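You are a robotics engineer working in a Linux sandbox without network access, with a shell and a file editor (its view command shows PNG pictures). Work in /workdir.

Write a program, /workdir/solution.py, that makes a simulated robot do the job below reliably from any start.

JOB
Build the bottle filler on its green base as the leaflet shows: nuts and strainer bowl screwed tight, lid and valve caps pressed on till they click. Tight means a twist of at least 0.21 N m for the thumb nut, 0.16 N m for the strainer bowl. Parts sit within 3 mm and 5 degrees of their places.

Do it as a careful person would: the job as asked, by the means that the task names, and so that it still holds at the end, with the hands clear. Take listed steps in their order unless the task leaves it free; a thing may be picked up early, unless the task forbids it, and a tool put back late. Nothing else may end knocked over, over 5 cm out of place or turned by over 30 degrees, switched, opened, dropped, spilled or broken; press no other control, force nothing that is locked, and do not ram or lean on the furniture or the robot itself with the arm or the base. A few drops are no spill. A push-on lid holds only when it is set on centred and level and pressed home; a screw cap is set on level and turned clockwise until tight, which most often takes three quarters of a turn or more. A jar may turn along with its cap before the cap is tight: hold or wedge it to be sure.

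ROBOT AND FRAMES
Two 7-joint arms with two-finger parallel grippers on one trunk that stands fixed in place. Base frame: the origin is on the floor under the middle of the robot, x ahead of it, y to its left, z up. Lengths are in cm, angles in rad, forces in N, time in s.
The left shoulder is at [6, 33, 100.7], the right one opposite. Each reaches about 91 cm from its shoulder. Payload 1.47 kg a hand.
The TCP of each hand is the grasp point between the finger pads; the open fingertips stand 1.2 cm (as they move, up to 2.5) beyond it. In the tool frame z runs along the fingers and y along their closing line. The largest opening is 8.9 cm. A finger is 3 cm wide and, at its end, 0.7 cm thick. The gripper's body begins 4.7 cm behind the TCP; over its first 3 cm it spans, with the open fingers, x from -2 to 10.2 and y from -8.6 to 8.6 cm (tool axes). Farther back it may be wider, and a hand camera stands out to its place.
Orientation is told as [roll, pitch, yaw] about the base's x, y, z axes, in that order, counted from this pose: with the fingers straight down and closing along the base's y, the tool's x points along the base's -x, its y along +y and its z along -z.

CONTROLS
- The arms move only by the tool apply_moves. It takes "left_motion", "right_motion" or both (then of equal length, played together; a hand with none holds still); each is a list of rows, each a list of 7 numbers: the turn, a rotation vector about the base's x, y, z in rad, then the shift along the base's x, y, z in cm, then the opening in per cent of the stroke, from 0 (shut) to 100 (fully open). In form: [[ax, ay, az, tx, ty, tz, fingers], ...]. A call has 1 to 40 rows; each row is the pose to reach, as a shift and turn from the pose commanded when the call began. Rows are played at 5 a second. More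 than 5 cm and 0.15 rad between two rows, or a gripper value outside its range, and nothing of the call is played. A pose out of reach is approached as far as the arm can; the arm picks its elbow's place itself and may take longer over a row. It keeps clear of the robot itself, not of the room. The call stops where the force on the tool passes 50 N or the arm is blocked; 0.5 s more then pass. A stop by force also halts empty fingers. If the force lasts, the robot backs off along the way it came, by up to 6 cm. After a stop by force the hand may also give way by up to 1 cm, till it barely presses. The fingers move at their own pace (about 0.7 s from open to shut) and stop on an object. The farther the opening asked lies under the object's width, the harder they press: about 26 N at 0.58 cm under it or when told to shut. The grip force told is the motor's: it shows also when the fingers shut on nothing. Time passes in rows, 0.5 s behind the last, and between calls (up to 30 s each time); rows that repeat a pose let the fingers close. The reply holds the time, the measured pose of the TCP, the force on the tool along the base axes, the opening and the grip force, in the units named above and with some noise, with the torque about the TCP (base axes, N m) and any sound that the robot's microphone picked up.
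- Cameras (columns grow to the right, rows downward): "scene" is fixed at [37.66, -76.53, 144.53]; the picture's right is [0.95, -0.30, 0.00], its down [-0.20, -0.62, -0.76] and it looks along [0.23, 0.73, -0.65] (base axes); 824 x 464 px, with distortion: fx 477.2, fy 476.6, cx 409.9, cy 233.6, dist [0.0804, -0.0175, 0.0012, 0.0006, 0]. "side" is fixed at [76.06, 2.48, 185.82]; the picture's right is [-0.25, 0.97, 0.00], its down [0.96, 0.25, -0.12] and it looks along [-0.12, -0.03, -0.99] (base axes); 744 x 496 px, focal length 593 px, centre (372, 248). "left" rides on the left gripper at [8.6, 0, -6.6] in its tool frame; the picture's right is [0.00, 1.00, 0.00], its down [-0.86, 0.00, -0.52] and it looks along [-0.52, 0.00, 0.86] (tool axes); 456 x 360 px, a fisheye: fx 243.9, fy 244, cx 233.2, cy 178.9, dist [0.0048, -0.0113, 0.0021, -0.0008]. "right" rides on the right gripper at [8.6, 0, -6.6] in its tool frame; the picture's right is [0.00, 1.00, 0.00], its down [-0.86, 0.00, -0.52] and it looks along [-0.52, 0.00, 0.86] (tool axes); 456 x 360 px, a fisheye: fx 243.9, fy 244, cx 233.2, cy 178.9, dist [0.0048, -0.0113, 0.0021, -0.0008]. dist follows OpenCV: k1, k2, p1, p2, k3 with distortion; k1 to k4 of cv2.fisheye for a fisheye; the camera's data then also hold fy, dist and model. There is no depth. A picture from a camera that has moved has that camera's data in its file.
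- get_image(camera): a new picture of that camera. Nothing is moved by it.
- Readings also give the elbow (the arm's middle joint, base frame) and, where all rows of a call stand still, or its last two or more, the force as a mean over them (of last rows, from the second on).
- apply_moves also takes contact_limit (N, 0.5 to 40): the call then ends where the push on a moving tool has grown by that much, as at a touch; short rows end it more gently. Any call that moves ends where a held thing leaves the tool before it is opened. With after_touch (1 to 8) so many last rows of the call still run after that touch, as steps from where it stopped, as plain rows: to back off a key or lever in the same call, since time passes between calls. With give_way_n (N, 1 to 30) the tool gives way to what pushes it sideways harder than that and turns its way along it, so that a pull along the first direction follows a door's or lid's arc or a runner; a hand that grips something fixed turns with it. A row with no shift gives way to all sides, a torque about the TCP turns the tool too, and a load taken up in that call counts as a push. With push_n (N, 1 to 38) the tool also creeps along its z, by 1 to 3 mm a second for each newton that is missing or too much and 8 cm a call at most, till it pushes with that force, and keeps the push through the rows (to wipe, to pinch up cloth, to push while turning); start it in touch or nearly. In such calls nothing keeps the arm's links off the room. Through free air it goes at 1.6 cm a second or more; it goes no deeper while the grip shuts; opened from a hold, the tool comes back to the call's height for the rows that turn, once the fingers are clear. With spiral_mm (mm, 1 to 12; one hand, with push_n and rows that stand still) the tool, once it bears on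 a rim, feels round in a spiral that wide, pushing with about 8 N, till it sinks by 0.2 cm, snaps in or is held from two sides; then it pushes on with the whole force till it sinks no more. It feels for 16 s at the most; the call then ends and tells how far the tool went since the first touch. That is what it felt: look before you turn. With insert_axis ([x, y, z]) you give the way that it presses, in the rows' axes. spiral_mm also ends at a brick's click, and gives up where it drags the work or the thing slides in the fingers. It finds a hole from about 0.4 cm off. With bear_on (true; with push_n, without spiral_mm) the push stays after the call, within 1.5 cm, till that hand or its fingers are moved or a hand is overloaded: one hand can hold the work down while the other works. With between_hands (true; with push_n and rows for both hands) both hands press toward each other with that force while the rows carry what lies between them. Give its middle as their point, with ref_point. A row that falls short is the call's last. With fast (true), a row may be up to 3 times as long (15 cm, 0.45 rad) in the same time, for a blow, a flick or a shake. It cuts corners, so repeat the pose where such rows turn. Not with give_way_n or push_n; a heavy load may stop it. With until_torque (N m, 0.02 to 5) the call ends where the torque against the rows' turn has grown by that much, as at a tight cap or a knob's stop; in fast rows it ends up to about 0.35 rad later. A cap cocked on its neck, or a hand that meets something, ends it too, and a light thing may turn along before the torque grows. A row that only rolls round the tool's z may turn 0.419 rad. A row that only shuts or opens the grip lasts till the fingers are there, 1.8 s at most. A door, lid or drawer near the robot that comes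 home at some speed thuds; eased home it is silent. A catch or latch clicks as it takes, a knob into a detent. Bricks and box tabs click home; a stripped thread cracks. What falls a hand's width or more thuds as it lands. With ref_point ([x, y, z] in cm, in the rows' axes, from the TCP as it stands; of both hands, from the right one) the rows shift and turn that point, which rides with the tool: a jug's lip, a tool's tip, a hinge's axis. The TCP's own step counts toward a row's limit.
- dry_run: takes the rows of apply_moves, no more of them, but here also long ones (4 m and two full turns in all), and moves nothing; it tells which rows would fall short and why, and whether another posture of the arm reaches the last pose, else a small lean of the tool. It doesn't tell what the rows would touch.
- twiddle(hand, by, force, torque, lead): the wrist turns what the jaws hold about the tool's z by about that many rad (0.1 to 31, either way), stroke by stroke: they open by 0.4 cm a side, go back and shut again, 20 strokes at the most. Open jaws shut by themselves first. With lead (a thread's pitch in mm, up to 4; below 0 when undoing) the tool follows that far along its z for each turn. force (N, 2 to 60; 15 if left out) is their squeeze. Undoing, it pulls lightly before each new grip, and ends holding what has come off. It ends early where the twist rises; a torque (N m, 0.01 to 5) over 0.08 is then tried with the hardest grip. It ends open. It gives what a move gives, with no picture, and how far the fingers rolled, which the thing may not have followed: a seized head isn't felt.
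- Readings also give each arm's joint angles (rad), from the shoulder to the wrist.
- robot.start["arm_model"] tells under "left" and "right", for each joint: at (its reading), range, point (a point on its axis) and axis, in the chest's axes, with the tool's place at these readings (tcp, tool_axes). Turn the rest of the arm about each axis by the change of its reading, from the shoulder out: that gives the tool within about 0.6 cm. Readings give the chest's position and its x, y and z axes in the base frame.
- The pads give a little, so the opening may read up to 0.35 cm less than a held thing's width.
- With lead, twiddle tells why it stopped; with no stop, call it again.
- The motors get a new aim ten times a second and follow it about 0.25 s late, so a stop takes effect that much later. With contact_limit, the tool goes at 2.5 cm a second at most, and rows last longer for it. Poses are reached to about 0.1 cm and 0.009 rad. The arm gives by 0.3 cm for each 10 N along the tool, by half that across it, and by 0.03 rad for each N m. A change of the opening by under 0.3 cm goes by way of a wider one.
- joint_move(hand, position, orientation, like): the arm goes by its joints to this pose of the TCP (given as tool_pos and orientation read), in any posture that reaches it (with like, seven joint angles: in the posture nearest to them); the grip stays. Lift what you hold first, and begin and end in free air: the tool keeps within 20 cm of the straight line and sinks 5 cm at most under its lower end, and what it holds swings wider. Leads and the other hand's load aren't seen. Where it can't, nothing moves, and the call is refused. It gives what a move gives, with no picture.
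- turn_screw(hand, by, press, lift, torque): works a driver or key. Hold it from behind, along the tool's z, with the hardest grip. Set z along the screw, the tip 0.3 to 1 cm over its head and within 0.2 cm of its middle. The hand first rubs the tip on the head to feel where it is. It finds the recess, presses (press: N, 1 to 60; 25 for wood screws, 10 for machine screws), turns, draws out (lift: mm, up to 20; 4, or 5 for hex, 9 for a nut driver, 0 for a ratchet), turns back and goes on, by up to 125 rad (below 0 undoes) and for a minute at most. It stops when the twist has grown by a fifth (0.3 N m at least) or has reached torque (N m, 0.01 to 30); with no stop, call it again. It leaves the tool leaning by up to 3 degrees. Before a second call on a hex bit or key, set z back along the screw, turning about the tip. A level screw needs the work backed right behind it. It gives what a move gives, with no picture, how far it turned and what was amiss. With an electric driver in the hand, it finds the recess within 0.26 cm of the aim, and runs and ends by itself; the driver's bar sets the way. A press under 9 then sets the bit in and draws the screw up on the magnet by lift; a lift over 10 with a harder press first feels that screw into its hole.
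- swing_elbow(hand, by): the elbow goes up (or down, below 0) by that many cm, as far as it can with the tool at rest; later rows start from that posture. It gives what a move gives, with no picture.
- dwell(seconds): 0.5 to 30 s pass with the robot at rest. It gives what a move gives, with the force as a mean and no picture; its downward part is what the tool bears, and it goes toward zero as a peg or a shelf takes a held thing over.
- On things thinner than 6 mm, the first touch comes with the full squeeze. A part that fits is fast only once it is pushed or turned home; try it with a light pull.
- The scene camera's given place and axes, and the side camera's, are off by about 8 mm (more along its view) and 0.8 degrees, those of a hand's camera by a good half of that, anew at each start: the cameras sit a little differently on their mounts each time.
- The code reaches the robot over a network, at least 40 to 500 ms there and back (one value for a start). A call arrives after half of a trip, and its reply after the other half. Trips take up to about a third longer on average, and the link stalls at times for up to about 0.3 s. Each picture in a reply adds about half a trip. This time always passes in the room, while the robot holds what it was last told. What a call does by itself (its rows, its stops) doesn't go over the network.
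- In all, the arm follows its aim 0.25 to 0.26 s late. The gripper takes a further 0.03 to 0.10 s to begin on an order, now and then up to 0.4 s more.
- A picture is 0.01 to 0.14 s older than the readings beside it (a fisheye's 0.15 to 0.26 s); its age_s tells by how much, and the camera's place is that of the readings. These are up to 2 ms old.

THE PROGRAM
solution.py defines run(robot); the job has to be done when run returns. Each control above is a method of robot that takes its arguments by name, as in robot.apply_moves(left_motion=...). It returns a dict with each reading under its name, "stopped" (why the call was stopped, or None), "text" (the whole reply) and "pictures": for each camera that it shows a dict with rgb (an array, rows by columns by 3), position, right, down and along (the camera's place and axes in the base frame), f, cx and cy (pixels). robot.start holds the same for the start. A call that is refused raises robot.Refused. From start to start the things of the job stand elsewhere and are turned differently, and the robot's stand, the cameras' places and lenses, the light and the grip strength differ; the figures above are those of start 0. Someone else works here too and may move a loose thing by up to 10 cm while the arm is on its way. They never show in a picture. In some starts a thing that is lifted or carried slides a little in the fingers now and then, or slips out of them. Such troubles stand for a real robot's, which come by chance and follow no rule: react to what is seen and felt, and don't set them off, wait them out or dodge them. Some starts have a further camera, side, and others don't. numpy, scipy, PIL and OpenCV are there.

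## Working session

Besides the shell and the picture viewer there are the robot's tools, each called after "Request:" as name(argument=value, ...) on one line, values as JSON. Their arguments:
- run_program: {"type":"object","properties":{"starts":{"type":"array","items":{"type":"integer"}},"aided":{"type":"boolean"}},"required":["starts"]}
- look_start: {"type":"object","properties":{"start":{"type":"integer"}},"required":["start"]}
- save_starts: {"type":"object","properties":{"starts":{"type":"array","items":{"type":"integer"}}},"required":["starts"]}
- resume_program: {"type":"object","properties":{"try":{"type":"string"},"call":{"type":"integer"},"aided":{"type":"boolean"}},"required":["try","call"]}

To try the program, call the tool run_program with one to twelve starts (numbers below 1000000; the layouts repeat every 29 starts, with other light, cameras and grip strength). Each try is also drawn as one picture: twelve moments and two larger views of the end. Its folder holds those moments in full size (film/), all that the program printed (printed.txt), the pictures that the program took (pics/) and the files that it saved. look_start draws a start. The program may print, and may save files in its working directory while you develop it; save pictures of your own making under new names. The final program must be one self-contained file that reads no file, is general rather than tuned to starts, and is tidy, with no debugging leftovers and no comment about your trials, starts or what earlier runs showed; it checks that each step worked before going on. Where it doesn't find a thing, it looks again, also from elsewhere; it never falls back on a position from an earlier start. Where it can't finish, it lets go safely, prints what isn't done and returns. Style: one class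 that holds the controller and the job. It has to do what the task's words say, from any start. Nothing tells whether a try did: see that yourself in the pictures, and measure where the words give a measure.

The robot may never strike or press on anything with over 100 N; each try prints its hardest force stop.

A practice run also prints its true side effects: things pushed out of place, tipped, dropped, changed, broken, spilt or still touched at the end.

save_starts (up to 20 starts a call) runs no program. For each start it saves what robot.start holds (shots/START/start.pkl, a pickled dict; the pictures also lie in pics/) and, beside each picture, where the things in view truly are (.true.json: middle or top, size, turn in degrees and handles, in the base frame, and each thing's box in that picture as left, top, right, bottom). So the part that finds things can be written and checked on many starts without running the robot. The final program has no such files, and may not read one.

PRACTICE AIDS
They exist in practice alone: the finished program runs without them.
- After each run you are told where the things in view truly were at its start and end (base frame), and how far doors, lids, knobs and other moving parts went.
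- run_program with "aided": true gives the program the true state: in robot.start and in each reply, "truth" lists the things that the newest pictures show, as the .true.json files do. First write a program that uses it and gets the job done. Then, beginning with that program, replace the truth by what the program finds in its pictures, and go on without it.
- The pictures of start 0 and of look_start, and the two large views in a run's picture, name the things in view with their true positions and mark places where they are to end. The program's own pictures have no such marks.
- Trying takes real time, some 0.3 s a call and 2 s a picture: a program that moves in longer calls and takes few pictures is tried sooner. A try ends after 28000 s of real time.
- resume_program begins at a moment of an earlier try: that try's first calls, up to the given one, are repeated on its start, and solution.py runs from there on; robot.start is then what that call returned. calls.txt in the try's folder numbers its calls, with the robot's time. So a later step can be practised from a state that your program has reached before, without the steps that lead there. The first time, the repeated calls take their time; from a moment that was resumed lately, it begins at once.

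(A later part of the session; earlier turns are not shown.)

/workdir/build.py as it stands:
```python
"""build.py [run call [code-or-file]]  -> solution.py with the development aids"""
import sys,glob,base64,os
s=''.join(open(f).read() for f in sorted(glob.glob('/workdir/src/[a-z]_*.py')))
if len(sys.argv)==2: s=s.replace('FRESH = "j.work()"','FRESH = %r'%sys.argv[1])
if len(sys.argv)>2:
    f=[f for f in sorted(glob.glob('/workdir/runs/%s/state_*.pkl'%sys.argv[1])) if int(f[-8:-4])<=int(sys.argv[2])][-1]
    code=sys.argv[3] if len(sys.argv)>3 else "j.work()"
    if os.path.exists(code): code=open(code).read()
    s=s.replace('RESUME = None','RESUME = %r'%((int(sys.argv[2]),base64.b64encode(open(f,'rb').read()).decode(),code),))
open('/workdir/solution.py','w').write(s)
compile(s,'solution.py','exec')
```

```bash
cd /workdir; cat src/c_move.py
```

```text
    # ---------------------------------------------------------------- reach and clearance

    def spare_reach(self, hand, pose):
        """How much farther from the shoulder the arm could hold this pose."""
        wrist = place(pose, WRIST) - self.shoulder[hand]
        along = wrist @ pose[:3, 2]
        return 64.9 - np.hypot(along, np.sqrt(wrist @ wrist - along ** 2) - 7.6)

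    def wrist_room(self, hand, pose):
        """How far the wrist is, in rad, from its stop and from lying straight, where it would flip over."""
        wrist = place(pose, WRIST) - self.shoulder[hand]
        out = wrist * (1, 1, 0)
        out -= (out @ pose[:3, 2]) * pose[:3, 2]
        wrist -= 7.6 * out / np.linalg.norm(out)
        span = np.linalg.norm(wrist)
        dip = np.arccos(min(1.0, (span ** 2 + 347) / (70.2 * span))) + 0.22 - np.arcsin(wrist[2] / span)
        tool = frame(turn=np.degrees([0, dip, np.arctan2(wrist[1], wrist[0])])).T @ pose
        return min(0.3 * abs(tool[1, 2]) - tool[2, 2], 2.95 - abs(np.arctan2(tool[0, 1], tool[0, 0])))

    def within_reach(self, hand, pose, spare):
        inward = (self.shoulder[hand] - pose[:3, 3]) * (1, 1, 0)
        inward /= np.linalg.norm(inward)
        for _ in range(4):
            lack = spare - self.spare_reach(hand, pose)
            if lack <= 0:
                break
            pose = shifted(pose, inward * lack)
        return pose

    def gaps(self, pose, solids, points, skip=None, within=3.0):
        """The distances from a body at this pose to the bench and its wall, and to each thing near it."""
        points, back = pose[:3, :3] @ points.T + pose[:3, 3:], inverse(pose)
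        low, high = points.min(1), points.max(1)
        gaps = [min(low[2] - self.bench, WALL - high[1])]
        things = [thing for thing in self.things if thing is not skip]
        poses = np.array([thing.pose for thing in things]).reshape(-1, 4, 4)
        sizes = np.array([(thing.kind.middle, thing.kind.half) for thing in things]).reshape(-1, 2, 3, 1)
        middles = poses[:, :3, :3] @ sizes[:, 0] + poses[:, :3, 3:]
        halves = np.abs(poses[:, :3, :3]) @ sizes[:, 1] + within
        for index in np.flatnonzero(((middles + halves)[..., 0] > low).all(1) & ((middles - halves)[..., 0] < high).all(1)):
            thing, near = things[index], (np.abs(points - middles[index]) < halves[index]).all(0)
            if near.any():
                local = (points[:, near].T - thing.pose[:3, 3]) @ thing.pose[:3, :3]
                gap = distance(thing.kind.solids, local).min()
                if gap < within:
                    gap = min(gap, distance(solids, place(back @ thing.pose, thing.kind.skin)).min())
                gaps.append(gap)
        return np.array(gaps)

    def clearance(self, hand, pose, load=None):
        """How near the hand, and its load, would come to anything at this pose."""
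        if load is None:
            return self.gaps(pose, *hand_shape(self.opening[hand])).min()
        thing = load.thing
        return min(self.gaps(pose, *hand_shape(thing.kind.width), thing).min(),
                   self.gaps(pose @ load.grip, thing.kind.solids, thing.kind.skin, thing).min())

    # ---------------------------------------------------------------- moving

    def call(self, control, **arguments):
        """Calls the robot and keeps track of what the hand holds."""
        reply = self.reading = getattr(self.robot, control)(**arguments)
        self.snapped |= bool(re.search(r"heard:.*(snap|click)", reply["text"]))
        if self.held:
            hand, thing = self.held.hand, self.held.thing
            thing.pose = self.measured(hand) @ self.held.grip
            if "left the tool" in reply["text"] or reply[hand + "_grip_width"] < self.held.width - 0.5:
                self.lose_held()
        return reply

    def lose_held(self):
        held, self.held = self.held, None
        print("The", held.thing.kind.name, "slipped out of the fingers.")
        self.note("slipped", held.thing)
        held.thing.missed = Record(near=held.thing.pose[:2, 3], seats=[held.origin, held.seat])
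        held.thing.pose, held.thing.trace = held.origin.pose, None
        self.lose_aim(held.hand)
        self.grip(held.hand, held.width + SPREAD)
        self.rise(held.hand, 4.0)

    @staticmethod
    def miss(thing):
        thing.missed = Record(near=thing.pose[:2, 3], seats=[new_seat(thing.pose, thing.sunk)])

    def lose_aim(self, hand):
        self.aim[hand], self.samples[hand] = self.measured(hand), 1

    def mind_elbow(self, hand, poses):
        """Near the wall the left elbow may swing out into it, so it is lifted back every few rows.
        Says how many of these rows may be played at once."""
        if hand == "right" or len(poses) < 5 or max(place(pose, WRIST)[1] for pose in poses) < WALL - 24:
            return len(poses)
        if self.reading["left_elbow"][1] > WALL - 18:
            self.note("elbow", self.reading["left_elbow"], self.measured(hand))
            self.call("swing_elbow", hand=hand, by=10)
            self.note("elbow", self.reading["left_elbow"], self.measured(hand), self.reading["left_joint angles"])
        return int(np.clip((WALL - 8 - self.reading["left_elbow"][1]) / 2, 3, len(poses)))

    def play(self, hand, poses, **options):
        """Plays the poses as rows. Says whether they were played to their end with nothing lost."""
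        while poses:
            count, held = 22 if options else self.mind_elbow(hand, poses[:22]), self.held
            part, poses = poses[:count], poses[count:]
            rows = [[*step_to(self.aim[hand], pose).tolist(), 100 * self.opening[hand] / STROKE] for pose in part]
            reply = self.call("apply_moves", **{hand + "_motion": rows}, **options)
            if reply["stopped"] or "out of reach" in reply["text"] or held is not self.held:
                self.lose_aim(hand)
                return False
            self.aim[hand] = part[-1]
        return True

    def settle(self, hand, pose):
        """Comes to rest at a pose nearby, and learns from the reading what pose is really commanded."""
        if not self.play(hand, between(self.aim[hand], pose, 1.0) + [pose]):
            return False
        self.samples[hand] = min(self.samples[hand] + 1, 5)
        self.aim[hand] = stepped(pose, step_to(pose, self.measured(hand)) / self.samples[hand])
        return True

    def grip(self, hand, opening):
        self.opening[hand] = round(float(np.clip(opening, 0, STROKE)), 2)
        self.play(hand, [self.aim[hand]] * 2)

    def lower(self, hand, pose, force, pace=0.4):
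        """Goes straight to the pose until it meets something. Says whether the way was free."""
        return self.play(hand, between(self.aim[hand], pose, pace) + [pose], contact_limit=force)

    def rise(self, hand, by):
        """Goes straight up, or with an empty hand along its fingers' way out. Where the arm is too short for
        that, an empty hand leans; else it stops lower."""
        start = self.aim[hand]
        yaw, tilt, roll = tool_angles(start)
        out, leans = (UP, [0]) if self.held else (way_out(start), range(0, 22, 3))
        goals = [tool_frame(start[:3, 3] + out * by, yaw, tilt + lean, roll) for lean in leans]
        goals += [shifted(start, out * less) for less in np.arange(by, 0, -0.2)]
        goal = next((goal for goal in goals if self.spare_reach(hand, goal) > 0.3), start)
        return self.play(hand, between(start, goal, 1.2) + [goal])

    def ways(self, hand, start, goal, spare, load):
        """Ways to the goal, as lists of corners, the cheapest first. A load is best carried low, and neither
        near the bench's edge nor behind the base."""
        def raised(pose, level):
            return shifted(pose, UP * max(0.0, level - pose[2, 3]))

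        ways, side = [[]], np.sign(start[1, 3] - goal[1, 3])
        for level in np.arange(min(start[2, 3], goal[2, 3]), self.bench + 44, 3.0):
            over = [raised(start, level), raised(goal, level)]
            ways += [over[:1], over[1:], over]
            for aside in ((-6, 0, 0), (-11, 0, 0), (-20, 0, 0), (6, 0, 0), (0, 7, 0), (0, -7, 0)):
                near = [shifted(pose, aside) for pose in over]
                ways += [[over[0], near[0], over[1]], [over[0], near[1], over[1]], [over[0], *near, over[1]],
                         [near[0], over[1]], near]
            for y in (side * 18, side * 23, side * 28, start[1, 3]) if load and abs(level - goal[2, 3] - 2) < 4 else ():
                for low in (raised(start, start[2, 3] + by) for by in (0, 3, 6)):
                    foot = shifted(low, (LANE - low[0, 3], y - low[1, 3], 0))
                    head = shifted(over[1], (LANE - goal[0, 3], y - goal[1, 3], 0))
                    ways += [[low, foot, head, over[1]], [foot, head, over[1]], [low, foot, over[1]]]
        ways = [[start] + [self.within_reach(hand, pose, spare) for pose in way] + [goal] for way in ways]

        to_load = 0 if load is None else place(start @ load.grip, load.thing.kind.middle) - start[:3, 3]

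        def cost(way):
            corners = np.array([pose[:3, 3] for pose in way])
            legs = np.diff(corners, axis=0)
            x, y, z = (corners[:-1] + to_load + legs * np.array([0.1, 0.3, 0.5, 0.7, 0.9])[:, None, None]).T
            bounce = 1 + 0.28 * (z - self.bench)
            risk = 0.02 * bounce + ndtr((FRONT + 1 - x) / bounce) + 0.5 * ndtr((x - FRONT - 24) / bounce) * (y < 20)
            length = np.linalg.norm(legs, axis=1) @ (1 + 20 * (load is not None) * risk.mean(1))
            return length + (3 if load else 1) * corners[:, 2].max() + 0.5 * len(way) + 1000 * (corners[1:, 0].min() < 38)

        return sorted(ways, key=cost)

    def route(self, hand, start, goal, load, any_way=False):
        """The poses along the best way, or just any way, that is clear and within reach, or None."""
        spare = min(2.0, self.spare_reach(hand, start), self.spare_reach(hand, goal))
        room = min(0.2, self.wrist_room(hand, start), self.wrist_room(hand, goal)) - 0.05
        ends = [(pose[:3, 3], self.clearance(hand, pose, load)) for pose in (start, goal)]
        known = {}

        def is_clear(pose, margin):
            needed = min([margin] + [gap - 0.25 + 0.25 * np.linalg.norm(pose[:3, 3] - at) for at, gap in ends])
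            return self.wrist_room(hand, pose) > room and self.clearance(hand, pose, load) > needed

        def leg_is_clear(a, b, margin):
            key = a.tobytes(), b.tobytes(), margin
            if key not in known:
                poses = between(a, b, min(1.5, 1.5 * margin), 0.07)
                known[key] = all(is_clear(self.within_reach(hand, poses[index], spare), margin)
                                 for index in self.random.permutation(len(poses)))
            return known[key]

        ways, margins = self.ways(hand, start, goal, spare, load), (2.7, 2.0, 1.0, 0.6)[load is None:]
        if any_way:
            ways, margins = [ways[index] for index in self.random.permutation(len(ways))], margins[-1:]
        for margin in margins:
            for way in ways:
                legs = [(a, b) for a, b in zip(way, way[1:]) if np.abs(a - b).max() > 1e-6]
                if all(leg_is_clear(a, b, margin) for a, b in legs):
                    path = [start]
                    for a, b in legs:
                        for pose in between(a, b, 3.0 if load else 4.4):
                            path += between(path[-1], self.within_reach(hand, pose, spare), 4.8, 0.148)
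                        path.append(path[-1])
                    return path[1:]
        return None

    def travel(self, hand, goal):
        """Takes the empty hand to the goal, rising first if it is hemmed in. Says whether it got there."""
        path = self.route(hand, self.aim[hand], goal, None)
        if path is None and self.clearance(hand, self.aim[hand]) < 2 and self.rise(hand, 3.0):
            path = self.route(hand, self.aim[hand], goal, None)
        return path is not None and self.play(hand, path) and self.settle(hand, goal)

    def rest_pose(self, hand):
        return tool_frame(self.shoulder[hand] * (1, 1.4, 0) + (51, 0, self.bench + 30), 180)

    def is_twisted(self, hand, limit):
        """Whether the wrist has flipped over, or the elbow has wandered so far from its place on top of the arm."""
        _, _, swivel, _, roll, bend, _ = self.reading[hand + "_joint angles"]
        return abs(swivel) > limit or abs(roll) > 2 or bend < 0

    def straighten(self, hand):
        """Goes to the rest pose by the joints, which brings the elbow back on top."""
        self.call("joint_move", hand=hand, position=self.rest_pose(hand)[:3, 3].tolist(),
                  orientation=[0, 0, np.pi], like=[0, 0.2, 0, 1.7, 0, 1.7, 0])
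        self.lose_aim(hand)

    def park(self, hand):
        goal = self.rest_pose(hand)
        if np.linalg.norm(goal[:3, 3] - self.aim[hand][:3, 3]) < 3:
            return
        there = self.travel(hand, goal)
        if not there:
            self.rise(hand, 3.0)
            self.travel(hand, self.within_reach(hand, tool_frame([*self.aim[hand][:2, 3], goal[2, 3]], 180), 6.0))
            if self.clearance(hand, shifted(self.aim[hand], -6 * UP)) < 2:
                raise RuntimeError(f"the {hand} hand can't get clear")
        if not there or self.is_twisted(hand, 0.4):
            self.straighten(hand)

    def take_over(self, hand, opening):
        """Clears the bench for one hand, and makes that hand ready."""
        self.park(other_hand(hand))
        if self.is_twisted(hand, 0.8):
            self.park(hand)
        self.opening[hand] = round(opening, 2)

    # ---------------------------------------------------------------- looking about

    def look_at(self, hand, target, yaw=180, away=34.0, slant=26, high=0.08):
        """A picture of a point from the clear and reachable place that is nearest to a yaw and a tilt, or None."""
        self.take_over(hand, STROKE)
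        options = [(turn, tilt) for turn in range(90, 271, 30) for tilt in (15, 25, 35, 45, 55)]
        for turn, tilt in sorted(options, key=lambda option: abs(option[0] - yaw) + 2 * abs(option[1] - slant)):
            pose = tool_frame((0, 0, 0), turn, tilt)
            eye = pose @ self.mount[hand]
            pose = shifted(pose, target - place(eye, (0, -high * away, away)))
            at_ease = self.spare_reach(hand, pose) > 2 and self.wrist_room(hand, pose) > 0.22
            if at_ease and self.clearance(hand, pose) > 2.5 and self.travel(hand, pose):
                return self.look(hand)
        return None

    def look_round(self, target, away):
        """Pictures of a point from above and, at a slant, from three sides."""
        hand = "left" if target[1] > 0 else "right"
        views = [self.look_at(hand, target, yaw, away, slant, high)
                 for yaw, slant, high in ((180, 25, 0.08), (90, 55, 0.25), (180, 55, 0.25), (270, 55, 0.25))]
        return [view for view in views if view]

    def sweep(self, yaw):
        """Pictures that cover the bench."""
        views = []
        for hand, side, targets in (("left", 1, ((62, 34), (77, 28), (78, 4), (60, 2))),
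                                    ("right", -1, ((62, -40), (66, -22), (78, -6)))):
            views += [self.look_at(hand, np.array([x, y, self.bench]), 180 + side * (yaw - 180)) for x, y in targets]
        return [view for view in views if view]

    def search(self, views, wanted):
        """Finds things in the views, and sweeps the bench from other sides for those that don't show."""
        for yaw in (None, 120, 240, 180):
            if yaw:
                views[:] = self.sweep(yaw)
            lacking = [sort.name for sort, count in wanted if not self.find(views, sort, count)]
            if not lacking:
                return
        raise RuntimeError("can't find the " + ", ".join(lacking))

    def fill_rack(self):
        rack = self.all_of(RACK)[0]
        self.things += [new_thing(sort, rack.pose @ frame(at), sunk) for sort, at, sunk in RACK_SLOTS]

    def survey(self):
        """Calibrates the cameras and finds everything on the bench."""
        for hand in HANDS:
            self.straighten(hand)
        views = self.sweep(180)
        self.search(views, [(BASE, 1), (RACK, 1)])
        self.base = self.all_of(BASE)[0]
        self.fill_rack()
        close = []
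        for hand, side in (("right", -1), ("left", 1)):
            self.take_over(hand, STROKE)
            for x, y, z, yaw, tilt in ((0, 11, 16, -90, 30), (0, 7, 13, -10, 25), (-4.5, 7, 14, 60, 0),
                                       (-6.5, 5, 16, 120, -20)):
                if self.travel(hand, tool_frame(place(self.base.pose, (x, side * y, z)), 180 + side * yaw, tilt)):
                    close.append(self.look(hand))
        self.calibrate(views + close)
        for hand in HANDS:
            self.aim[hand] = shifted(self.aim[hand], self.arm_error[hand])
        self.things = [self.base]
        self.search(views, [(LEAFLET, 1), (RACK, 1)])
        self.fill_rack()
        self.search(views, LOOSE)

    def take_stock(self, view):
        """Marks the loose things that this view doesn't show where they were."""
        for thing in self.things:
            if not thing.built and not thing.missed:
                share = self.colour_share(view, thing, thing.pose)
                if share is not None and share < 0.2 and self.confirm([view], thing) is None:
                    self.note("missed", thing, share)
                    self.miss(thing)

    def confirm(self, views, thing, by_edges_alone=0.68):
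        """The pose of a thing near where it is thought to be, if edges and colour bear it out."""
        result = self.fit_shifted(views, thing)
        shares = [self.colour_share(view, thing, result.pose) for view in views]
        share = max((share for share in shares if share is not None), default=0.0)
        self.note("confirm", thing, result, share)
        return result.pose if result.agree > (0.52 if share > 0.35 else by_edges_alone) else None

    def try_seats(self, views, thing):
        """Looks whether a missed thing stands in one of the holders where it may be."""
        for seat in thing.missed.seats:
            sunken = new_thing(thing.kind, shifted(seat.pose, -seat.drop * UP), seat.depth + seat.drop)
            pose = self.confirm(views, sunken, 1.0) if seat.depth else None
            if pose is not None:
                thing.pose, thing.sunk, thing.missed = pose, sunken.sunk, None
                return

    def look_for(self, thing):
        """Looks for a missed thing round where it was, then farther and farther off. What shows only at the
        edge of the pictures is looked at again from near by."""
        places = sorted(((x, y) for x in (59, 79) for y in (-40, -14, 12, 36)),
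                        key=lambda at: np.linalg.norm(at - thing.missed.near))
        places.insert(0, thing.missed.near)
        for _ in range(12):
            x, y = places.pop(0)
            views = self.look_round(np.array([np.clip(x, FRONT + 5, FRONT + 30), y, self.bench + 2]), 27.0)
            for view in views:
                self.take_stock(view)
            self.note("CASE", thing, len(views))
            self.checkpoint()
            for other in self.things:
                if other.missed:
                    self.try_seats(views, other)
            if not thing.missed:
                return
            pose = self.find_anyhow(views, thing)
            middle = None if pose is None else place(pose, thing.kind.middle)[:2]
            if middle is not None and np.linalg.norm(middle - (x, y)) < 9:
                thing.pose, thing.sunk, thing.missed = pose, 0.0, None
                return
            if middle is not None:
                places.insert(0, middle)
            if not places:
                break
        raise RuntimeError("can't find the " + thing.kind.name)

    def find_missed(self):
        while any(thing.missed for thing in self.things):
            thing = next(thing for thing in self.things if thing.missed)
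            self.look_for(thing)
            self.note("found", thing)
```

```bash
cd /workdir; cat src/z_dev.py; cat sh.py; cat mc.py; python3 build.py
```

```text
# ---- development only
import pickle, base64, time as _time, warnings; warnings.simplefilter("ignore")
np.set_printoptions(suppress=True, precision=2, linewidth=220)
QUIET = {"candidate", "view"}
def _show(x):
    if isinstance(x, Record):
        if hasattr(x, "kind"): return "%s %s%s" % (x.kind.name, _show(x.pose), _true(x))
        return "[%s agree %.2f n %d%s]" % (_show(x.pose), x.agree, x.count, " col %.2f shown %.2f" % (x.colour, x.shown) if hasattr(x, "colour") else "")
    if isinstance(x, np.ndarray) and x.shape == (4, 4):
        if x[2, 2] < -0.3: return "%s ytr %s" % (x[:3, 3], np.round(tool_angles(x), 1))
        return "%s rpy %s" % (x[:3, 3], np.round(Rotation.from_matrix(x[:3, :3]).as_euler("xyz", degrees=True), 1))
    if isinstance(x, float): return "%.2f" % x
    return str(x)
TRUTH = {"now": [], "all": {}}
NAMES = {'sample bottle': 'bottle', 'filler column': 'column', 'filling spout': 'spout'}
def _true(x):
    c = place(x.pose, (0, 0, x.kind.height / 2))
    ts = [t for t in TRUTH["now"] if NAMES.get(t["name"], t["name"]) == x.kind.name]
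    if not ts: return ""
    t = min(ts, key=lambda t: np.linalg.norm(c - t["centre"]))
    d = t["centre"] - c
    return " {T%s y%.0f t%s}" % (d, t["yaw"] + 90, t.get("tilt")) if np.linalg.norm(d) < 12 else ""
def print(*a):
    import builtins
    with open("log.txt", "a") as f: builtins.print(*a, file=f)
    if str(a[0]).startswith(("The", "Trace", "cpu", "Not", "Done")): builtins.print(*a)
if "geo" in globals(): del print
def _note(self, *a):
    if a[0] not in QUIET: print("#%d" % getattr(self.robot, "n", 0), "%.0fs" % (self.reading or {}).get("time_s", 0), *[_show(x) for x in a])
BottleFiller.note = _note
KINDS = {k.name: k for k in (BASE, LEAFLET, RACK, PAN, NEST, BOTTLE, COLUMN, MANIFOLD, NUT, BOWL, STRAINER, LID, SPOUT, CAP)}
class Spy:
    def __init__(s, r, n=0): s.r = r; s.n = n; s.start = s.last = r.start; s.Refused = r.Refused
    def __getattr__(s, name):
        f = getattr(s.r, name)
        def g(**k):
            s.n += 1
            out = f(**k)
            if name == "get_image" and out.get("truth") is not None:
                t = out["truth"]; TRUTH["now"] = t["things"] if isinstance(t, dict) else t
                with open("truth.pkl", "ab") as ff: pickle.dump((s.n, TRUTH["now"]), ff)
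            if name == "get_image":
                h = k["camera"]
                with open("views.pkl", "ab") as ff: pickle.dump((s.n, [s.last[h + x] for x in ("_tool_pos", "_orientation", "_grip_width")]), ff)
            else:
                s.last = out
                with open("arms.pkl", "ab") as ff: pickle.dump((s.n, {k: v for k, v in out.items() if k not in ("pictures", "truth")}), ff)
                extra = [l for l in out["text"].split("\n") if not l.startswith(("left", "right", "chest", "time_s"))]
                if extra: print("#%d   > %s" % (s.n, " | ".join(extra)))
            return out
        return g
class _P(pickle.Pickler):
    def persistent_id(s, o):
        if isinstance(o, Record) and hasattr(o, "hold_above"): return o.name
        if isinstance(o, BottleFiller): return "self"
        if type(o).__name__ == "method": return "method " + o.__name__
class _U(pickle.Unpickler):
    def persistent_load(s, n): return getattr(s.j, n[7:]) if n.startswith("method ") else KINDS[n]
def _checkpoint(self, **extra):
    d = {k: v for k, v in self.__dict__.items() if k not in ("robot", "reading", "views")}
    d["dev"] = extra
    if hasattr(self.robot, "n"):
        try:
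            with open("state_%04d.pkl" % self.robot.n, "wb") as f: _P(f).dump(d)
        except Exception as e: print("Trace checkpoint", e)
BottleFiller.checkpoint = _checkpoint
def _upto(self, n):
    for _, step in list(self.steps())[self.done:n]:
        step(); self.done += 1; self.checkpoint()
BottleFiller.upto = _upto
_carry = BottleFiller.carry
def _dropping(self, hand, pose):
    thing = self.held.thing
    todo = getattr(self, "drop", {}).get(thing.kind.name)
    if todo and not getattr(thing, "dropped", False):
        share = todo.pop(0); thing.dropped = True
        if share is not None:
            path = self.route(hand, self.aim[hand], pose @ inverse(self.held.grip), self.held)
            k = max(1, int(share * len(path)))
            if k > 3: self.play(hand, path[:k - 3])
            part = path[max(0, k - 3):k + 3]
            rows = [[*step_to(self.aim[hand], p).tolist(), 100 * (self.opening[hand] if i < len(part) - 4 else thing.kind.width + 1.2) / STROKE] for i, p in enumerate(part)]
            self.call("apply_moves", **{hand + "_motion": rows})
            self.note("DROPPED", thing)
            if self.held: self.lose_held()
            self.checkpoint()
            return False
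    return _carry(self, hand, pose)
BottleFiller.carry = _dropping
def _chaos(self, n, **drop):
    if drop: self.drop = {k.replace("_", " "): list(v) for k, v in drop.items()}
    for name, step in list(self.steps())[self.done:n]:
        try: step()
        except Exception as e:
            import traceback; print("Trace %d " % self.robot.n + name + " " + traceback.format_exc()[-300:])
            self.checkpoint()
            if self.held: self.withdraw()
            self.things = [t for t in self.things if not t.missed]
        self.done += 1; self.checkpoint()
BottleFiller.chaos = _chaos
def restore(robot, blob):
    import io
    j = BottleFiller.__new__(BottleFiller)
    u = _U(io.BytesIO(blob)); u.j = j; j.__dict__.update(u.load()); j.robot = robot; j.reading = robot.start
    return j
RESUME = None
FRESH = "j.work()"
def run(robot):
    if RESUME:
        j = restore(Spy(robot, RESUME[0]), base64.b64decode(RESUME[1]))
        code = RESUME[2]
    else:
        j = BottleFiller(Spy(robot)); code = FRESH
    try:
        exec(code, {**globals(), "j": j})
    except Exception:
        import traceback; print("Trace " + traceback.format_exc()[-600:]); j.checkpoint()
    print("cpu", _time.process_time(), "sim", j.reading["time_s"], "calls", j.robot.n)
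import sys,re
# compact view of a log: sh.py dir [regex] [from] [to]
d=sys.argv[1]; pat=sys.argv[2] if len(sys.argv)>2 else '.'; a=int(sys.argv[3]) if len(sys.argv)>3 else 0; b=int(sys.argv[4]) if len(sys.argv)>4 else 10**9
import glob
for f in sorted(glob.glob('/workdir/runs/'+d+'/log.txt')):
  print('==',f.split('/')[-2])
  n=0
  for l in open(f):
    m=re.match(r'#(\d+)',l); n=int(m.group(1)) if m else n
    if not(a<=n<=b) or not re.search(pat,l): continue
    l=l.rstrip().replace('the force on the tool changed by as much as was asked; the commanded pose now lies on the row\'s line, as far along as the tool got','TOUCH').replace('np.float64','')
    l=re.sub(r' rpy \[ *-?0\. +-?0\. +(\S+) *\]',r' y\1',l); l=re.sub(r' +',' ',l).replace('[ ','[').replace(' ]',']').replace(' rpy ',' ').replace(' agree ',' a')
    l=re.sub(r'(\.\d\d)\d+',r'\1',l)
    print(l[:300])
"""Monte Carlo of the re-grasp planner: mc.py first count [kind]"""
from mock import *
from multiprocessing import Pool
import contextlib
STEP={'drip pan':[1],'bottle nest':[2],'bottle':[3,4,5],'thumb nut':[6,6,10,11],'column':[7,8],'manifold':[9],'strainer bowl':[12],'strainer':[13],'lid':[14],'spout':[15,16,17],'valve cap':[18,19,20]}
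class M2(Mock):
    def note(s,*a):
        if a[0]=='plan': s.moves.append('%s %s(%.0f>%.0f) %s>%s'%(a[1][0],a[2].kind.name[-3:],lean_of(a[2].pose),lean_of(s.seat.pose),tool_angles(a[3]).round(0).astype(int),tool_angles(a[4]).round(0).astype(int)))
    def carry_out(s,plan):
        s.seat=plan.seat; s.note('plan',plan.hand,plan.thing,plan.thing.pose@plan.grasp,plan.seat.pose@plan.turn@plan.grasp)
        t=plan.thing; above=way_out(t.pose@plan.grasp)*max(3,s.headroom(t,t.pose,t.pose@plan.grasp)); s.opening[plan.hand]=round(t.kind.width+SPREAD,2)
        if BottleFiller.route(s,plan.hand,s.rest_pose(plan.hand),s.within_reach(plan.hand,shifted(t.pose@plan.grasp,above),.5),None) is None: s.moves.append('NOROUTE'); return False
        t.pose=plan.seat.pose@plan.turn; t.sunk=plan.seat.depth
        if t.kind is LID and lean_of(t.pose)<60: t.pose=frame((*t.pose[:2,3],s.bench)) if not plan.seat.depth else t.pose
        return True
    def route(s,*a,**k): return BottleFiller.route(s,*a,**k)
def one(seed,name=None,show=False):
    rnd=np.random.default_rng(seed)
    name=name or rnd.choice([k for k,v in STEP.items() for _ in v]); sort=KINDS[name]; step=int(rnd.choice(STEP[name]))
    d=rundir(24,int(rnd.choice([30,31,33,34,37])))
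    for f in sorted(glob.glob(d+'/state_*.pkl')):
        j=state(d,int(f[-8:-4]))
        if j.done==step: break
    j.__class__=M2; j.moves=[]; j.held=None; j.robot=Fake(j); j.reading=j.robot.reply(); j.random=rnd
    loose=j.all_of(sort,built=False); t=loose[rnd.integers(len(loose))]
    leans=[l for l in sort.leans if l!=50]
    if sort.solids[0,4]>5: leans=[0]
    lean=rnd.choice(leans+leans[1:2]*2) if sort not in(SPOUT,COLUMN) else leans[1]
    def gap(p): return j.gaps(p,sort.solids,sort.skin,t)[1:].min(initial=9)
    while True:
        u=rnd.random(); c=(1-u)*t.pose[:2,3]+u*np.array([68,0]); c=c+rnd.normal(size=2)*6
        p=frame((*c,j.bench),(0,0,rnd.uniform(0,360) if sort.solids[0,4]<5 else rnd.normal()*15))@resting(sort,lean)
        if rnd.random()<.12: p=shifted(p,UP*1.03)
        g=gap(p)
        if g>0.02 and 52<c[0]<84 and abs(c[1])<52 and (p[2,3]-resting(sort,lean)[2,3]<j.bench+.5 or (g<.06 and abs(c[0]-69.5)<4)): break
    if rnd.random()<.4 and lean:
        v=rnd.normal(size=3)*(1,1,0); v*=.1/np.linalg.norm(v)
        for _ in range(120):
            q=shifted(p,v)
            if gap(q)<0.01 or q[0,3]<53 or abs(q[1,3])>50: break
            p=q
    t.pose,t.sunk=p,0.; head='%d %s step %d %s lean %.0f head %.0f gap %.1f'%(seed,name,step,place(p,sort.middle).round(1),lean,np.degrees(np.arctan2(p[1,2],p[0,2])),gap(p))
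    if show: return j,t,head
    t0=time.process_time(); out='OK'
    for o in loose:
        if o is not t: o.built=step!=6
    try: list(j.steps())[step][1]()
    except Exception as e:
        out='FAIL '+repr(e)
        if not isinstance(e,RuntimeError):
            import traceback; out+=traceback.format_exc()
    return out,head,j.moves,time.process_time()-t0
if __name__=='__main__':
    a,n=int(sys.argv[1]),int(sys.argv[2]); name=sys.argv[3] if len(sys.argv)>3 else None
    with Pool(2) as p: R=p.starmap(one,[(s,name) for s in range(a,a+n)],1)
    for out,head,m,t in R:
        if out!='OK' or len(m)>4 or n<13: print(out,head,'cpu %.0f'%t,len(m),' | '.join(m[:4]))
    print('ok',sum(r[0]=='OK' for r in R),'of',n,'moves',np.bincount([len(r[2]) for r in R]),'cpu',np.percentile([r[3] for r in R],[50,90,100]))
```

Request:
run_program(starts=[47,48,49,50,51,52], aided=true)

```text
start 47: the program ran to its end; ended at 1408 s after 627 calls; force stops 0; side effects: none; picture: runs/028_start47/film.png
truly, at the start (base frame, cm): drip pan middle [57.8, 33.9, 74.9], turned -100.0 degrees; bottle nest middle [66.7, 30.3, 75.4], turned -96.0 degrees; sample bottle middle [70.9, 42.6, 78.1], turned -75.0 degrees; sample bottle middle [79.8, 30.0, 78.1], turned -97.0 degrees; sample bottle middle [74.2, 22.0, 78.1], turned -105.0 degrees; filler column middle [73.0, -22.5, 83.1], turned -90.0 degrees; filler column middle [73.0, -27.7, 83.1], turned -90.0 degrees; manifold middle [58.7, 4.8, 75.9], turned -83.0 degrees; filling spout middle [73.0, -32.7, 79.3], turned -90.0 degrees; filling spout middle [73.0, -37.5, 79.3], turned -90.0 degrees; filling spout middle [73.0, -42.3, 79.3], turned -90.0 degrees; strainer middle [56.8, -30.1, 75.9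], turned -81.0 degrees; thumb nut middle [80.1, 10.8, 74.8], turned -104.0 degrees; thumb nut middle [81.1, 4.4, 74.8], turned -88.0 degrees; valve cap middle [63.5, -23.1, 75.0], turned -76.0 degrees; valve cap middle [65.4, -31.5, 75.0], turned -115.0 degrees
truly, at the end (base frame, cm): drip pan middle [69.5, -2.5, 75.9], turned -90.0 degrees; bottle nest middle [69.5, -2.5, 76.8], turned -90.0 degrees; sample bottle middle [69.5, -8.0, 79.9], turned -105.0 degrees; sample bottle middle [69.6, 3.0, 79.9], turned -167.0 degrees; sample bottle middle [69.6, -2.5, 79.9], turned -144.0 degrees; filler column middle [69.5, -12.5, 83.5], turned -91.0 degrees; filler column middle [69.5, 14.5, 83.5], turned 179.0 degrees; manifold middle [69.6, 1.0, 89.9], turned -90.0 degrees; filling spout middle [69.5, 3.0, 88.9], turned -90.0 degrees; filling spout middle [69.5, -2.6, 88.9], turned -101.0 degrees; filling spout middle [69.6, -8.0, 88.9], turned -79.0 degrees; strainer middle [69.6, 8.7, 94.4], turned -100.0 degrees; thumb nut middle [69.5, -12.5, 91.4], turned -101.0 degrees; thumb nut middle [69.5, 14.5, 91.4], turned -145.0 degrees; valve cap middle [69.5, -2.6, 93.0], turned -46.0 degrees; valve cap middle [69.5, 3.0, 93.0], turned -75.0 degrees
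Done: the bottle filler is built.
cpu 135.790513396 sim 1407.8 calls 627

start 48: the program ran to its end; ended at 1529 s after 666 calls; force stops 0; side effects: bf nut0 on the floor; picture: runs/028_start48/film.png
truly, at the start (base frame, cm): drip pan middle [56.1, 35.9, 74.9], turned -95.0 degrees; bottle nest middle [65.7, 31.7, 75.4], turned -87.0 degrees; sample bottle middle [79.7, 30.0, 78.1], turned -70.0 degrees; sample bottle middle [72.6, 30.7, 78.1], turned -97.0 degrees; sample bottle middle [73.3, 25.4, 78.1], turned -82.0 degrees; filler column middle [73.0, -22.5, 83.1], turned -90.0 degrees; filler column middle [73.0, -27.7, 83.1], turned -90.0 degrees; manifold middle [55.8, 4.3, 75.9], turned -89.0 degrees; filling spout middle [73.0, -32.7, 79.3], turned -90.0 degrees; filling spout middle [73.0, -37.5, 79.3], turned -90.0 degrees; filling spout middle [73.0, -42.3, 79.3], turned -90.0 degrees; strainer middle [56.7, -29.9, 75.9], turned -87.0 degrees; thumb nut middle [77.0, 18.2, 74.8], turned -80.0 degrees; thumb nut middle [80.9, 10.5, 74.8], turned -84.0 degrees; valve cap middle [66.1, -22.0, 75.0], turned -115.0 degrees; valve cap middle [63.4, -28.8, 75.0], turned -87.0 degrees
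truly, at the end (base frame, cm): drip pan middle [69.5, -2.5, 75.9], turned -90.0 degrees; bottle nest middle [69.6, -2.5, 76.8], turned -90.0 degrees; sample bottle middle [69.6, -8.1, 79.9], turned 118.0 degrees; sample bottle middle [69.6, 3.1, 79.9], turned -126.0 degrees; sample bottle middle [69.7, -2.4, 79.9], turned -82.0 degrees; filler column middle [69.5, -12.5, 83.5], turned -90.0 degrees; filler column middle [69.5, 14.5, 83.5], turned 178.0 degrees; manifold middle [69.5, 1.0, 89.9], turned -90.0 degrees; filling spout middle [73.0, -32.7, 79.3], turned -90.0 degrees; filling spout middle [73.0, -37.5, 79.3], turned -90.0 degrees; filling spout middle [73.0, -42.3, 79.3], turned -90.0 degrees; strainer middle [56.7, -29.9, 75.9], turned -87.0 degrees; thumb nut middle [-66.8, 136.4, 0.8], turned 9.0 degrees; thumb nut middle [69.5, 14.5, 91.4], turned -138.0 degrees; valve cap middle [66.1, -22.0, 75.0], turned -115.0 degrees; valve cap middle [63.4, -28.8, 75.0], turned -87.0 degrees
The bottle nest slipped out of the fingers.
The bottle slipped out of the fingers.
The thumb nut slipped out of the fingers.
Not done (can't find the thumb nut): thumb nut, strainer bowl, strainer, lid, spout, spout, spout, valve cap, valve cap, valve cap, last look
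cpu 356.130153065 sim 1529.4 calls 666

start 49: the program ran to its end; ended at 1485 s after 658 calls; force stops 0; side effects: none; picture: runs/028_start49/film.png
truly, at the start (base frame, cm): drip pan middle [58.3, 31.0, 74.9], turned -91.0 degrees; bottle nest middle [66.8, 29.8, 75.4], turned -81.0 degrees; sample bottle middle [77.9, 36.6, 78.1], turned -110.0 degrees; sample bottle middle [74.2, 29.7, 78.1], turned -83.0 degrees; sample bottle middle [77.0, 22.6, 78.1], turned -112.0 degrees; filler column middle [73.0, -22.5, 83.1], turned -90.0 degrees; filler column middle [73.0, -27.7, 83.1], turned -90.0 degrees; manifold middle [59.3, 5.0, 75.9], turned -83.0 degrees; filling spout middle [73.0, -32.7, 79.3], turned -90.0 degrees; filling spout middle [73.0, -37.5, 79.3], turned -90.0 degrees; filling spout middle [73.0, -42.3, 79.3], turned -90.0 degrees; strainer middle [55.7, -31.3, 75.9], turned -102.0 degrees; thumb nut middle [85.3, 1.8, 74.8], turned -80.0 degrees; thumb nut middle [79.3, 1.2, 74.8], turned -65.0 degrees; valve cap middle [65.2, -25.6, 75.0], turned -86.0 degrees; valve cap middle [64.2, -30.7, 75.0], turned -79.0 degrees
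truly, at the end (base frame, cm): drip pan middle [69.4, -2.5, 75.9], turned -90.0 degrees; bottle nest middle [69.4, -2.6, 76.8], turned -90.0 degrees; sample bottle middle [69.5, -2.6, 79.9], turned -163.0 degrees; sample bottle middle [69.5, -8.0, 79.9], turned -114.0 degrees; sample bottle middle [69.4, 2.9, 79.9], turned -163.0 degrees; filler column middle [69.5, -12.5, 83.5], turned -92.0 degrees; filler column middle [69.5, 14.5, 83.5], turned 179.0 degrees; manifold middle [69.6, 1.0, 89.9], turned -90.0 degrees; filling spout middle [69.5, 3.1, 88.9], turned -90.0 degrees; filling spout middle [69.5, -2.5, 88.9], turned -100.0 degrees; filling spout middle [69.6, -8.0, 88.9], turned -54.0 degrees; strainer middle [69.5, 8.7, 94.4], turned -121.0 degrees; thumb nut middle [69.5, -12.5, 91.4], turned -25.0 degrees; thumb nut middle [69.5, 14.5, 91.4], turned -89.0 degrees; valve cap middle [69.6, -8.0, 93.0], turned -36.0 degrees; valve cap middle [69.5, -2.5, 93.0], turned -69.0 degrees
Done: the bottle filler is built.
cpu 168.492155612 sim 1485.0 calls 658

start 50: the program ran to its end; ended at 1925 s after 837 calls; force stops 0; side effects: bf knob1 on the floor; picture: runs/028_start50/film.png
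truly, at the start (base frame, cm): drip pan middle [56.2, 31.0, 74.9], turned -93.0 degrees; bottle nest middle [66.0, 34.4, 75.4], turned -82.0 degrees; sample bottle middle [79.1, 40.6, 78.1], turned -73.0 degrees; sample bottle middle [73.7, 34.2, 78.1], turned -107.0 degrees; sample bottle middle [76.3, 22.5, 78.1], turned -95.0 degrees; filler column middle [73.0, -22.5, 83.1], turned -90.0 degrees; filler column middle [73.0, -27.7, 83.1], turned -90.0 degrees; manifold middle [58.8, 5.2, 75.9], turned -85.0 degrees; filling spout middle [73.0, -32.7, 79.3], turned -90.0 degrees; filling spout middle [73.0, -37.5, 79.3], turned -90.0 degrees; filling spout middle [73.0, -42.3, 79.3], turned -90.0 degrees; strainer middle [59.8, -31.1, 75.9], turned -101.0 degrees; thumb nut middle [80.1, 14.5, 74.8], turned -80.0 degrees; thumb nut middle [78.2, -0.1, 74.8], turned -118.0 degrees; valve cap middle [63.9, -18.0, 75.0], turned -123.0 degrees; valve cap middle [63.6, -23.5, 75.0], turned -82.0 degrees
truly, at the end (base frame, cm): drip pan middle [69.5, -2.5, 75.9], turned -90.0 degrees; bottle nest middle [69.6, -2.5, 76.8], turned -90.0 degrees; sample bottle middle [69.7, 3.0, 79.9], turned -144.0 degrees; sample bottle middle [69.6, -8.1, 79.9], turned -142.0 degrees; sample bottle middle [69.6, -2.6, 79.9], turned -136.0 degrees; filler column middle [69.5, -12.5, 83.5], turned -91.0 degrees; filler column middle [69.5, 14.5, 83.5], turned 179.0 degrees; manifold middle [69.5, 1.0, 89.9], turned -90.0 degrees; filling spout middle [69.5, 3.0, 88.9], turned -90.0 degrees; filling spout middle [69.5, -2.4, 88.9], turned -100.0 degrees; filling spout middle [69.5, -8.0, 88.9], turned -80.0 degrees; strainer middle [69.5, 8.7, 94.4], turned -120.0 degrees; thumb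 nut middle [69.5, -12.5, 91.4], turned -84.0 degrees; thumb nut middle [69.5, 14.5, 91.4], turned -148.0 degrees; valve cap middle [63.9, -18.0, 75.0], turned -123.0 degrees; valve cap middle [-35.0, -3.1, 1.5], turned 136.0 degrees
The thumb nut slipped out of the fingers.
The column slipped out of the fingers.
The valve cap slipped out of the fingers.
Not done (can't find the valve cap): valve cap, valve cap, valve cap, last look
cpu 280.541772772 sim 1925.3 calls 837

start 51: the program ran to its end; ended at 1457 s after 633 calls; force stops 0; side effects: none; picture: runs/028_start51/film.png
truly, at the start (base frame, cm): drip pan middle [58.5, 31.7, 74.9], turned -76.0 degrees; bottle nest middle [67.6, 35.5, 75.4], turned -90.0 degrees; sample bottle middle [74.3, 37.1, 78.1], turned -105.0 degrees; sample bottle middle [75.3, 30.7, 78.1], turned -64.0 degrees; sample bottle middle [72.0, 21.4, 78.1], turned -90.0 degrees; filler column middle [73.0, -22.5, 83.1], turned -90.0 degrees; filler column middle [73.0, -27.7, 83.1], turned -90.0 degrees; manifold middle [58.5, 2.9, 75.9], turned -89.0 degrees; filling spout middle [73.0, -32.7, 79.3], turned -90.0 degrees; filling spout middle [73.0, -37.5, 79.3], turned -90.0 degrees; filling spout middle [73.0, -42.3, 79.3], turned -90.0 degrees; strainer middle [59.3, -31.1, 75.9], turned -58.0 degrees; thumb nut middle [77.8, 17.7, 74.8], turned -95.0 degrees; thumb nut middle [77.8, 9.1, 74.8], turned -85.0 degrees; valve cap middle [65.3, -24.3, 75.0], turned -74.0 degrees; valve cap middle [65.9, -31.5, 75.0], turned -103.0 degrees
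truly, at the end (base frame, cm): drip pan middle [69.5, -2.5, 75.9], turned -90.0 degrees; bottle nest middle [69.5, -2.5, 76.8], turned 90.0 degrees; sample bottle middle [69.5, 2.9, 79.9], turned -136.0 degrees; sample bottle middle [69.5, -2.5, 79.9], turned -65.0 degrees; sample bottle middle [69.6, -8.1, 79.9], turned -120.0 degrees; filler column middle [69.5, -12.5, 83.5], turned -91.0 degrees; filler column middle [69.5, 14.5, 83.5], turned 179.0 degrees; manifold middle [69.5, 1.0, 89.9], turned -90.0 degrees; filling spout middle [69.5, 3.1, 88.9], turned -101.0 degrees; filling spout middle [69.5, -2.5, 88.9], turned -100.0 degrees; filling spout middle [69.6, -8.0, 88.9], turned -50.0 degrees; strainer middle [69.4, 8.8, 94.4], turned -77.0 degrees; thumb nut middle [69.5, -12.5, 91.4], turned -109.0 degrees; thumb nut middle [69.5, 14.5, 91.4], turned -119.0 degrees; valve cap middle [69.5, 3.1, 93.0], turned -45.0 degrees; valve cap middle [69.6, -8.0, 93.0], turned -43.0 degrees
Done: the bottle filler is built.
cpu 148.943039699 sim 1457.3 calls 633

start 52: the program ran to its end; ended at 1490 s after 665 calls; force stops 0; side effects: none; picture: runs/028_start52/film.png
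truly, at the start (base frame, cm): drip pan middle [56.4, 35.4, 74.9], turned -92.0 degrees; bottle nest middle [65.0, 34.5, 75.4], turned -84.0 degrees; sample bottle middle [72.3, 41.2, 78.1], turned -63.0 degrees; sample bottle middle [73.9, 30.6, 78.1], turned -84.0 degrees; sample bottle middle [76.7, 23.2, 78.1], turned -96.0 degrees; filler column middle [73.0, -22.5, 83.1], turned -90.0 degrees; filler column middle [73.0, -27.7, 83.1], turned -90.0 degrees; manifold middle [60.5, 2.2, 75.9], turned -88.0 degrees; filling spout middle [73.0, -32.7, 79.3], turned -90.0 degrees; filling spout middle [73.0, -37.5, 79.3], turned -90.0 degrees; filling spout middle [73.0, -42.3, 79.3], turned -90.0 degrees; strainer middle [59.0, -33.6, 75.9], turned -93.0 degrees; thumb nut middle [82.7, 10.1, 74.8], turned -88.0 degrees; thumb nut middle [80.6, -5.8, 74.8], turned -113.0 degrees; valve cap middle [67.0, -25.7, 75.0], turned -98.0 degrees; valve cap middle [60.9, -27.0, 75.0], turned -78.0 degrees
truly, at the end (base frame, cm): drip pan middle [69.6, -2.5, 75.9], turned -90.0 degrees; bottle nest middle [69.6, -2.5, 76.8], turned -90.0 degrees; sample bottle middle [69.6, -8.0, 79.9], turned -83.0 degrees; sample bottle middle [69.6, 3.0, 79.9], turned -115.0 degrees; sample bottle middle [69.5, -2.5, 79.9], turned -137.0 degrees; filler column middle [69.5, -12.5, 83.5], turned -92.0 degrees; filler column middle [69.5, 14.5, 83.5], turned 178.0 degrees; manifold middle [69.5, 1.0, 89.9], turned -90.0 degrees; filling spout middle [69.6, 3.0, 88.9], turned -89.0 degrees; filling spout middle [69.6, -2.4, 88.9], turned -100.0 degrees; filling spout middle [69.6, -7.9, 88.9], turned -33.0 degrees; strainer middle [69.5, 8.9, 94.4], turned -116.0 degrees; thumb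 nut middle [69.5, -12.5, 91.4], turned -135.0 degrees; thumb nut middle [69.5, 14.5, 91.4], turned -142.0 degrees; valve cap middle [69.6, -7.9, 93.0], turned -27.0 degrees; valve cap middle [69.6, -2.4, 93.0], turned -48.0 degrees
The bottle slipped out of the fingers.
Done: the bottle filler is built.
cpu 156.384809204 sim 1489.8 calls 665
```

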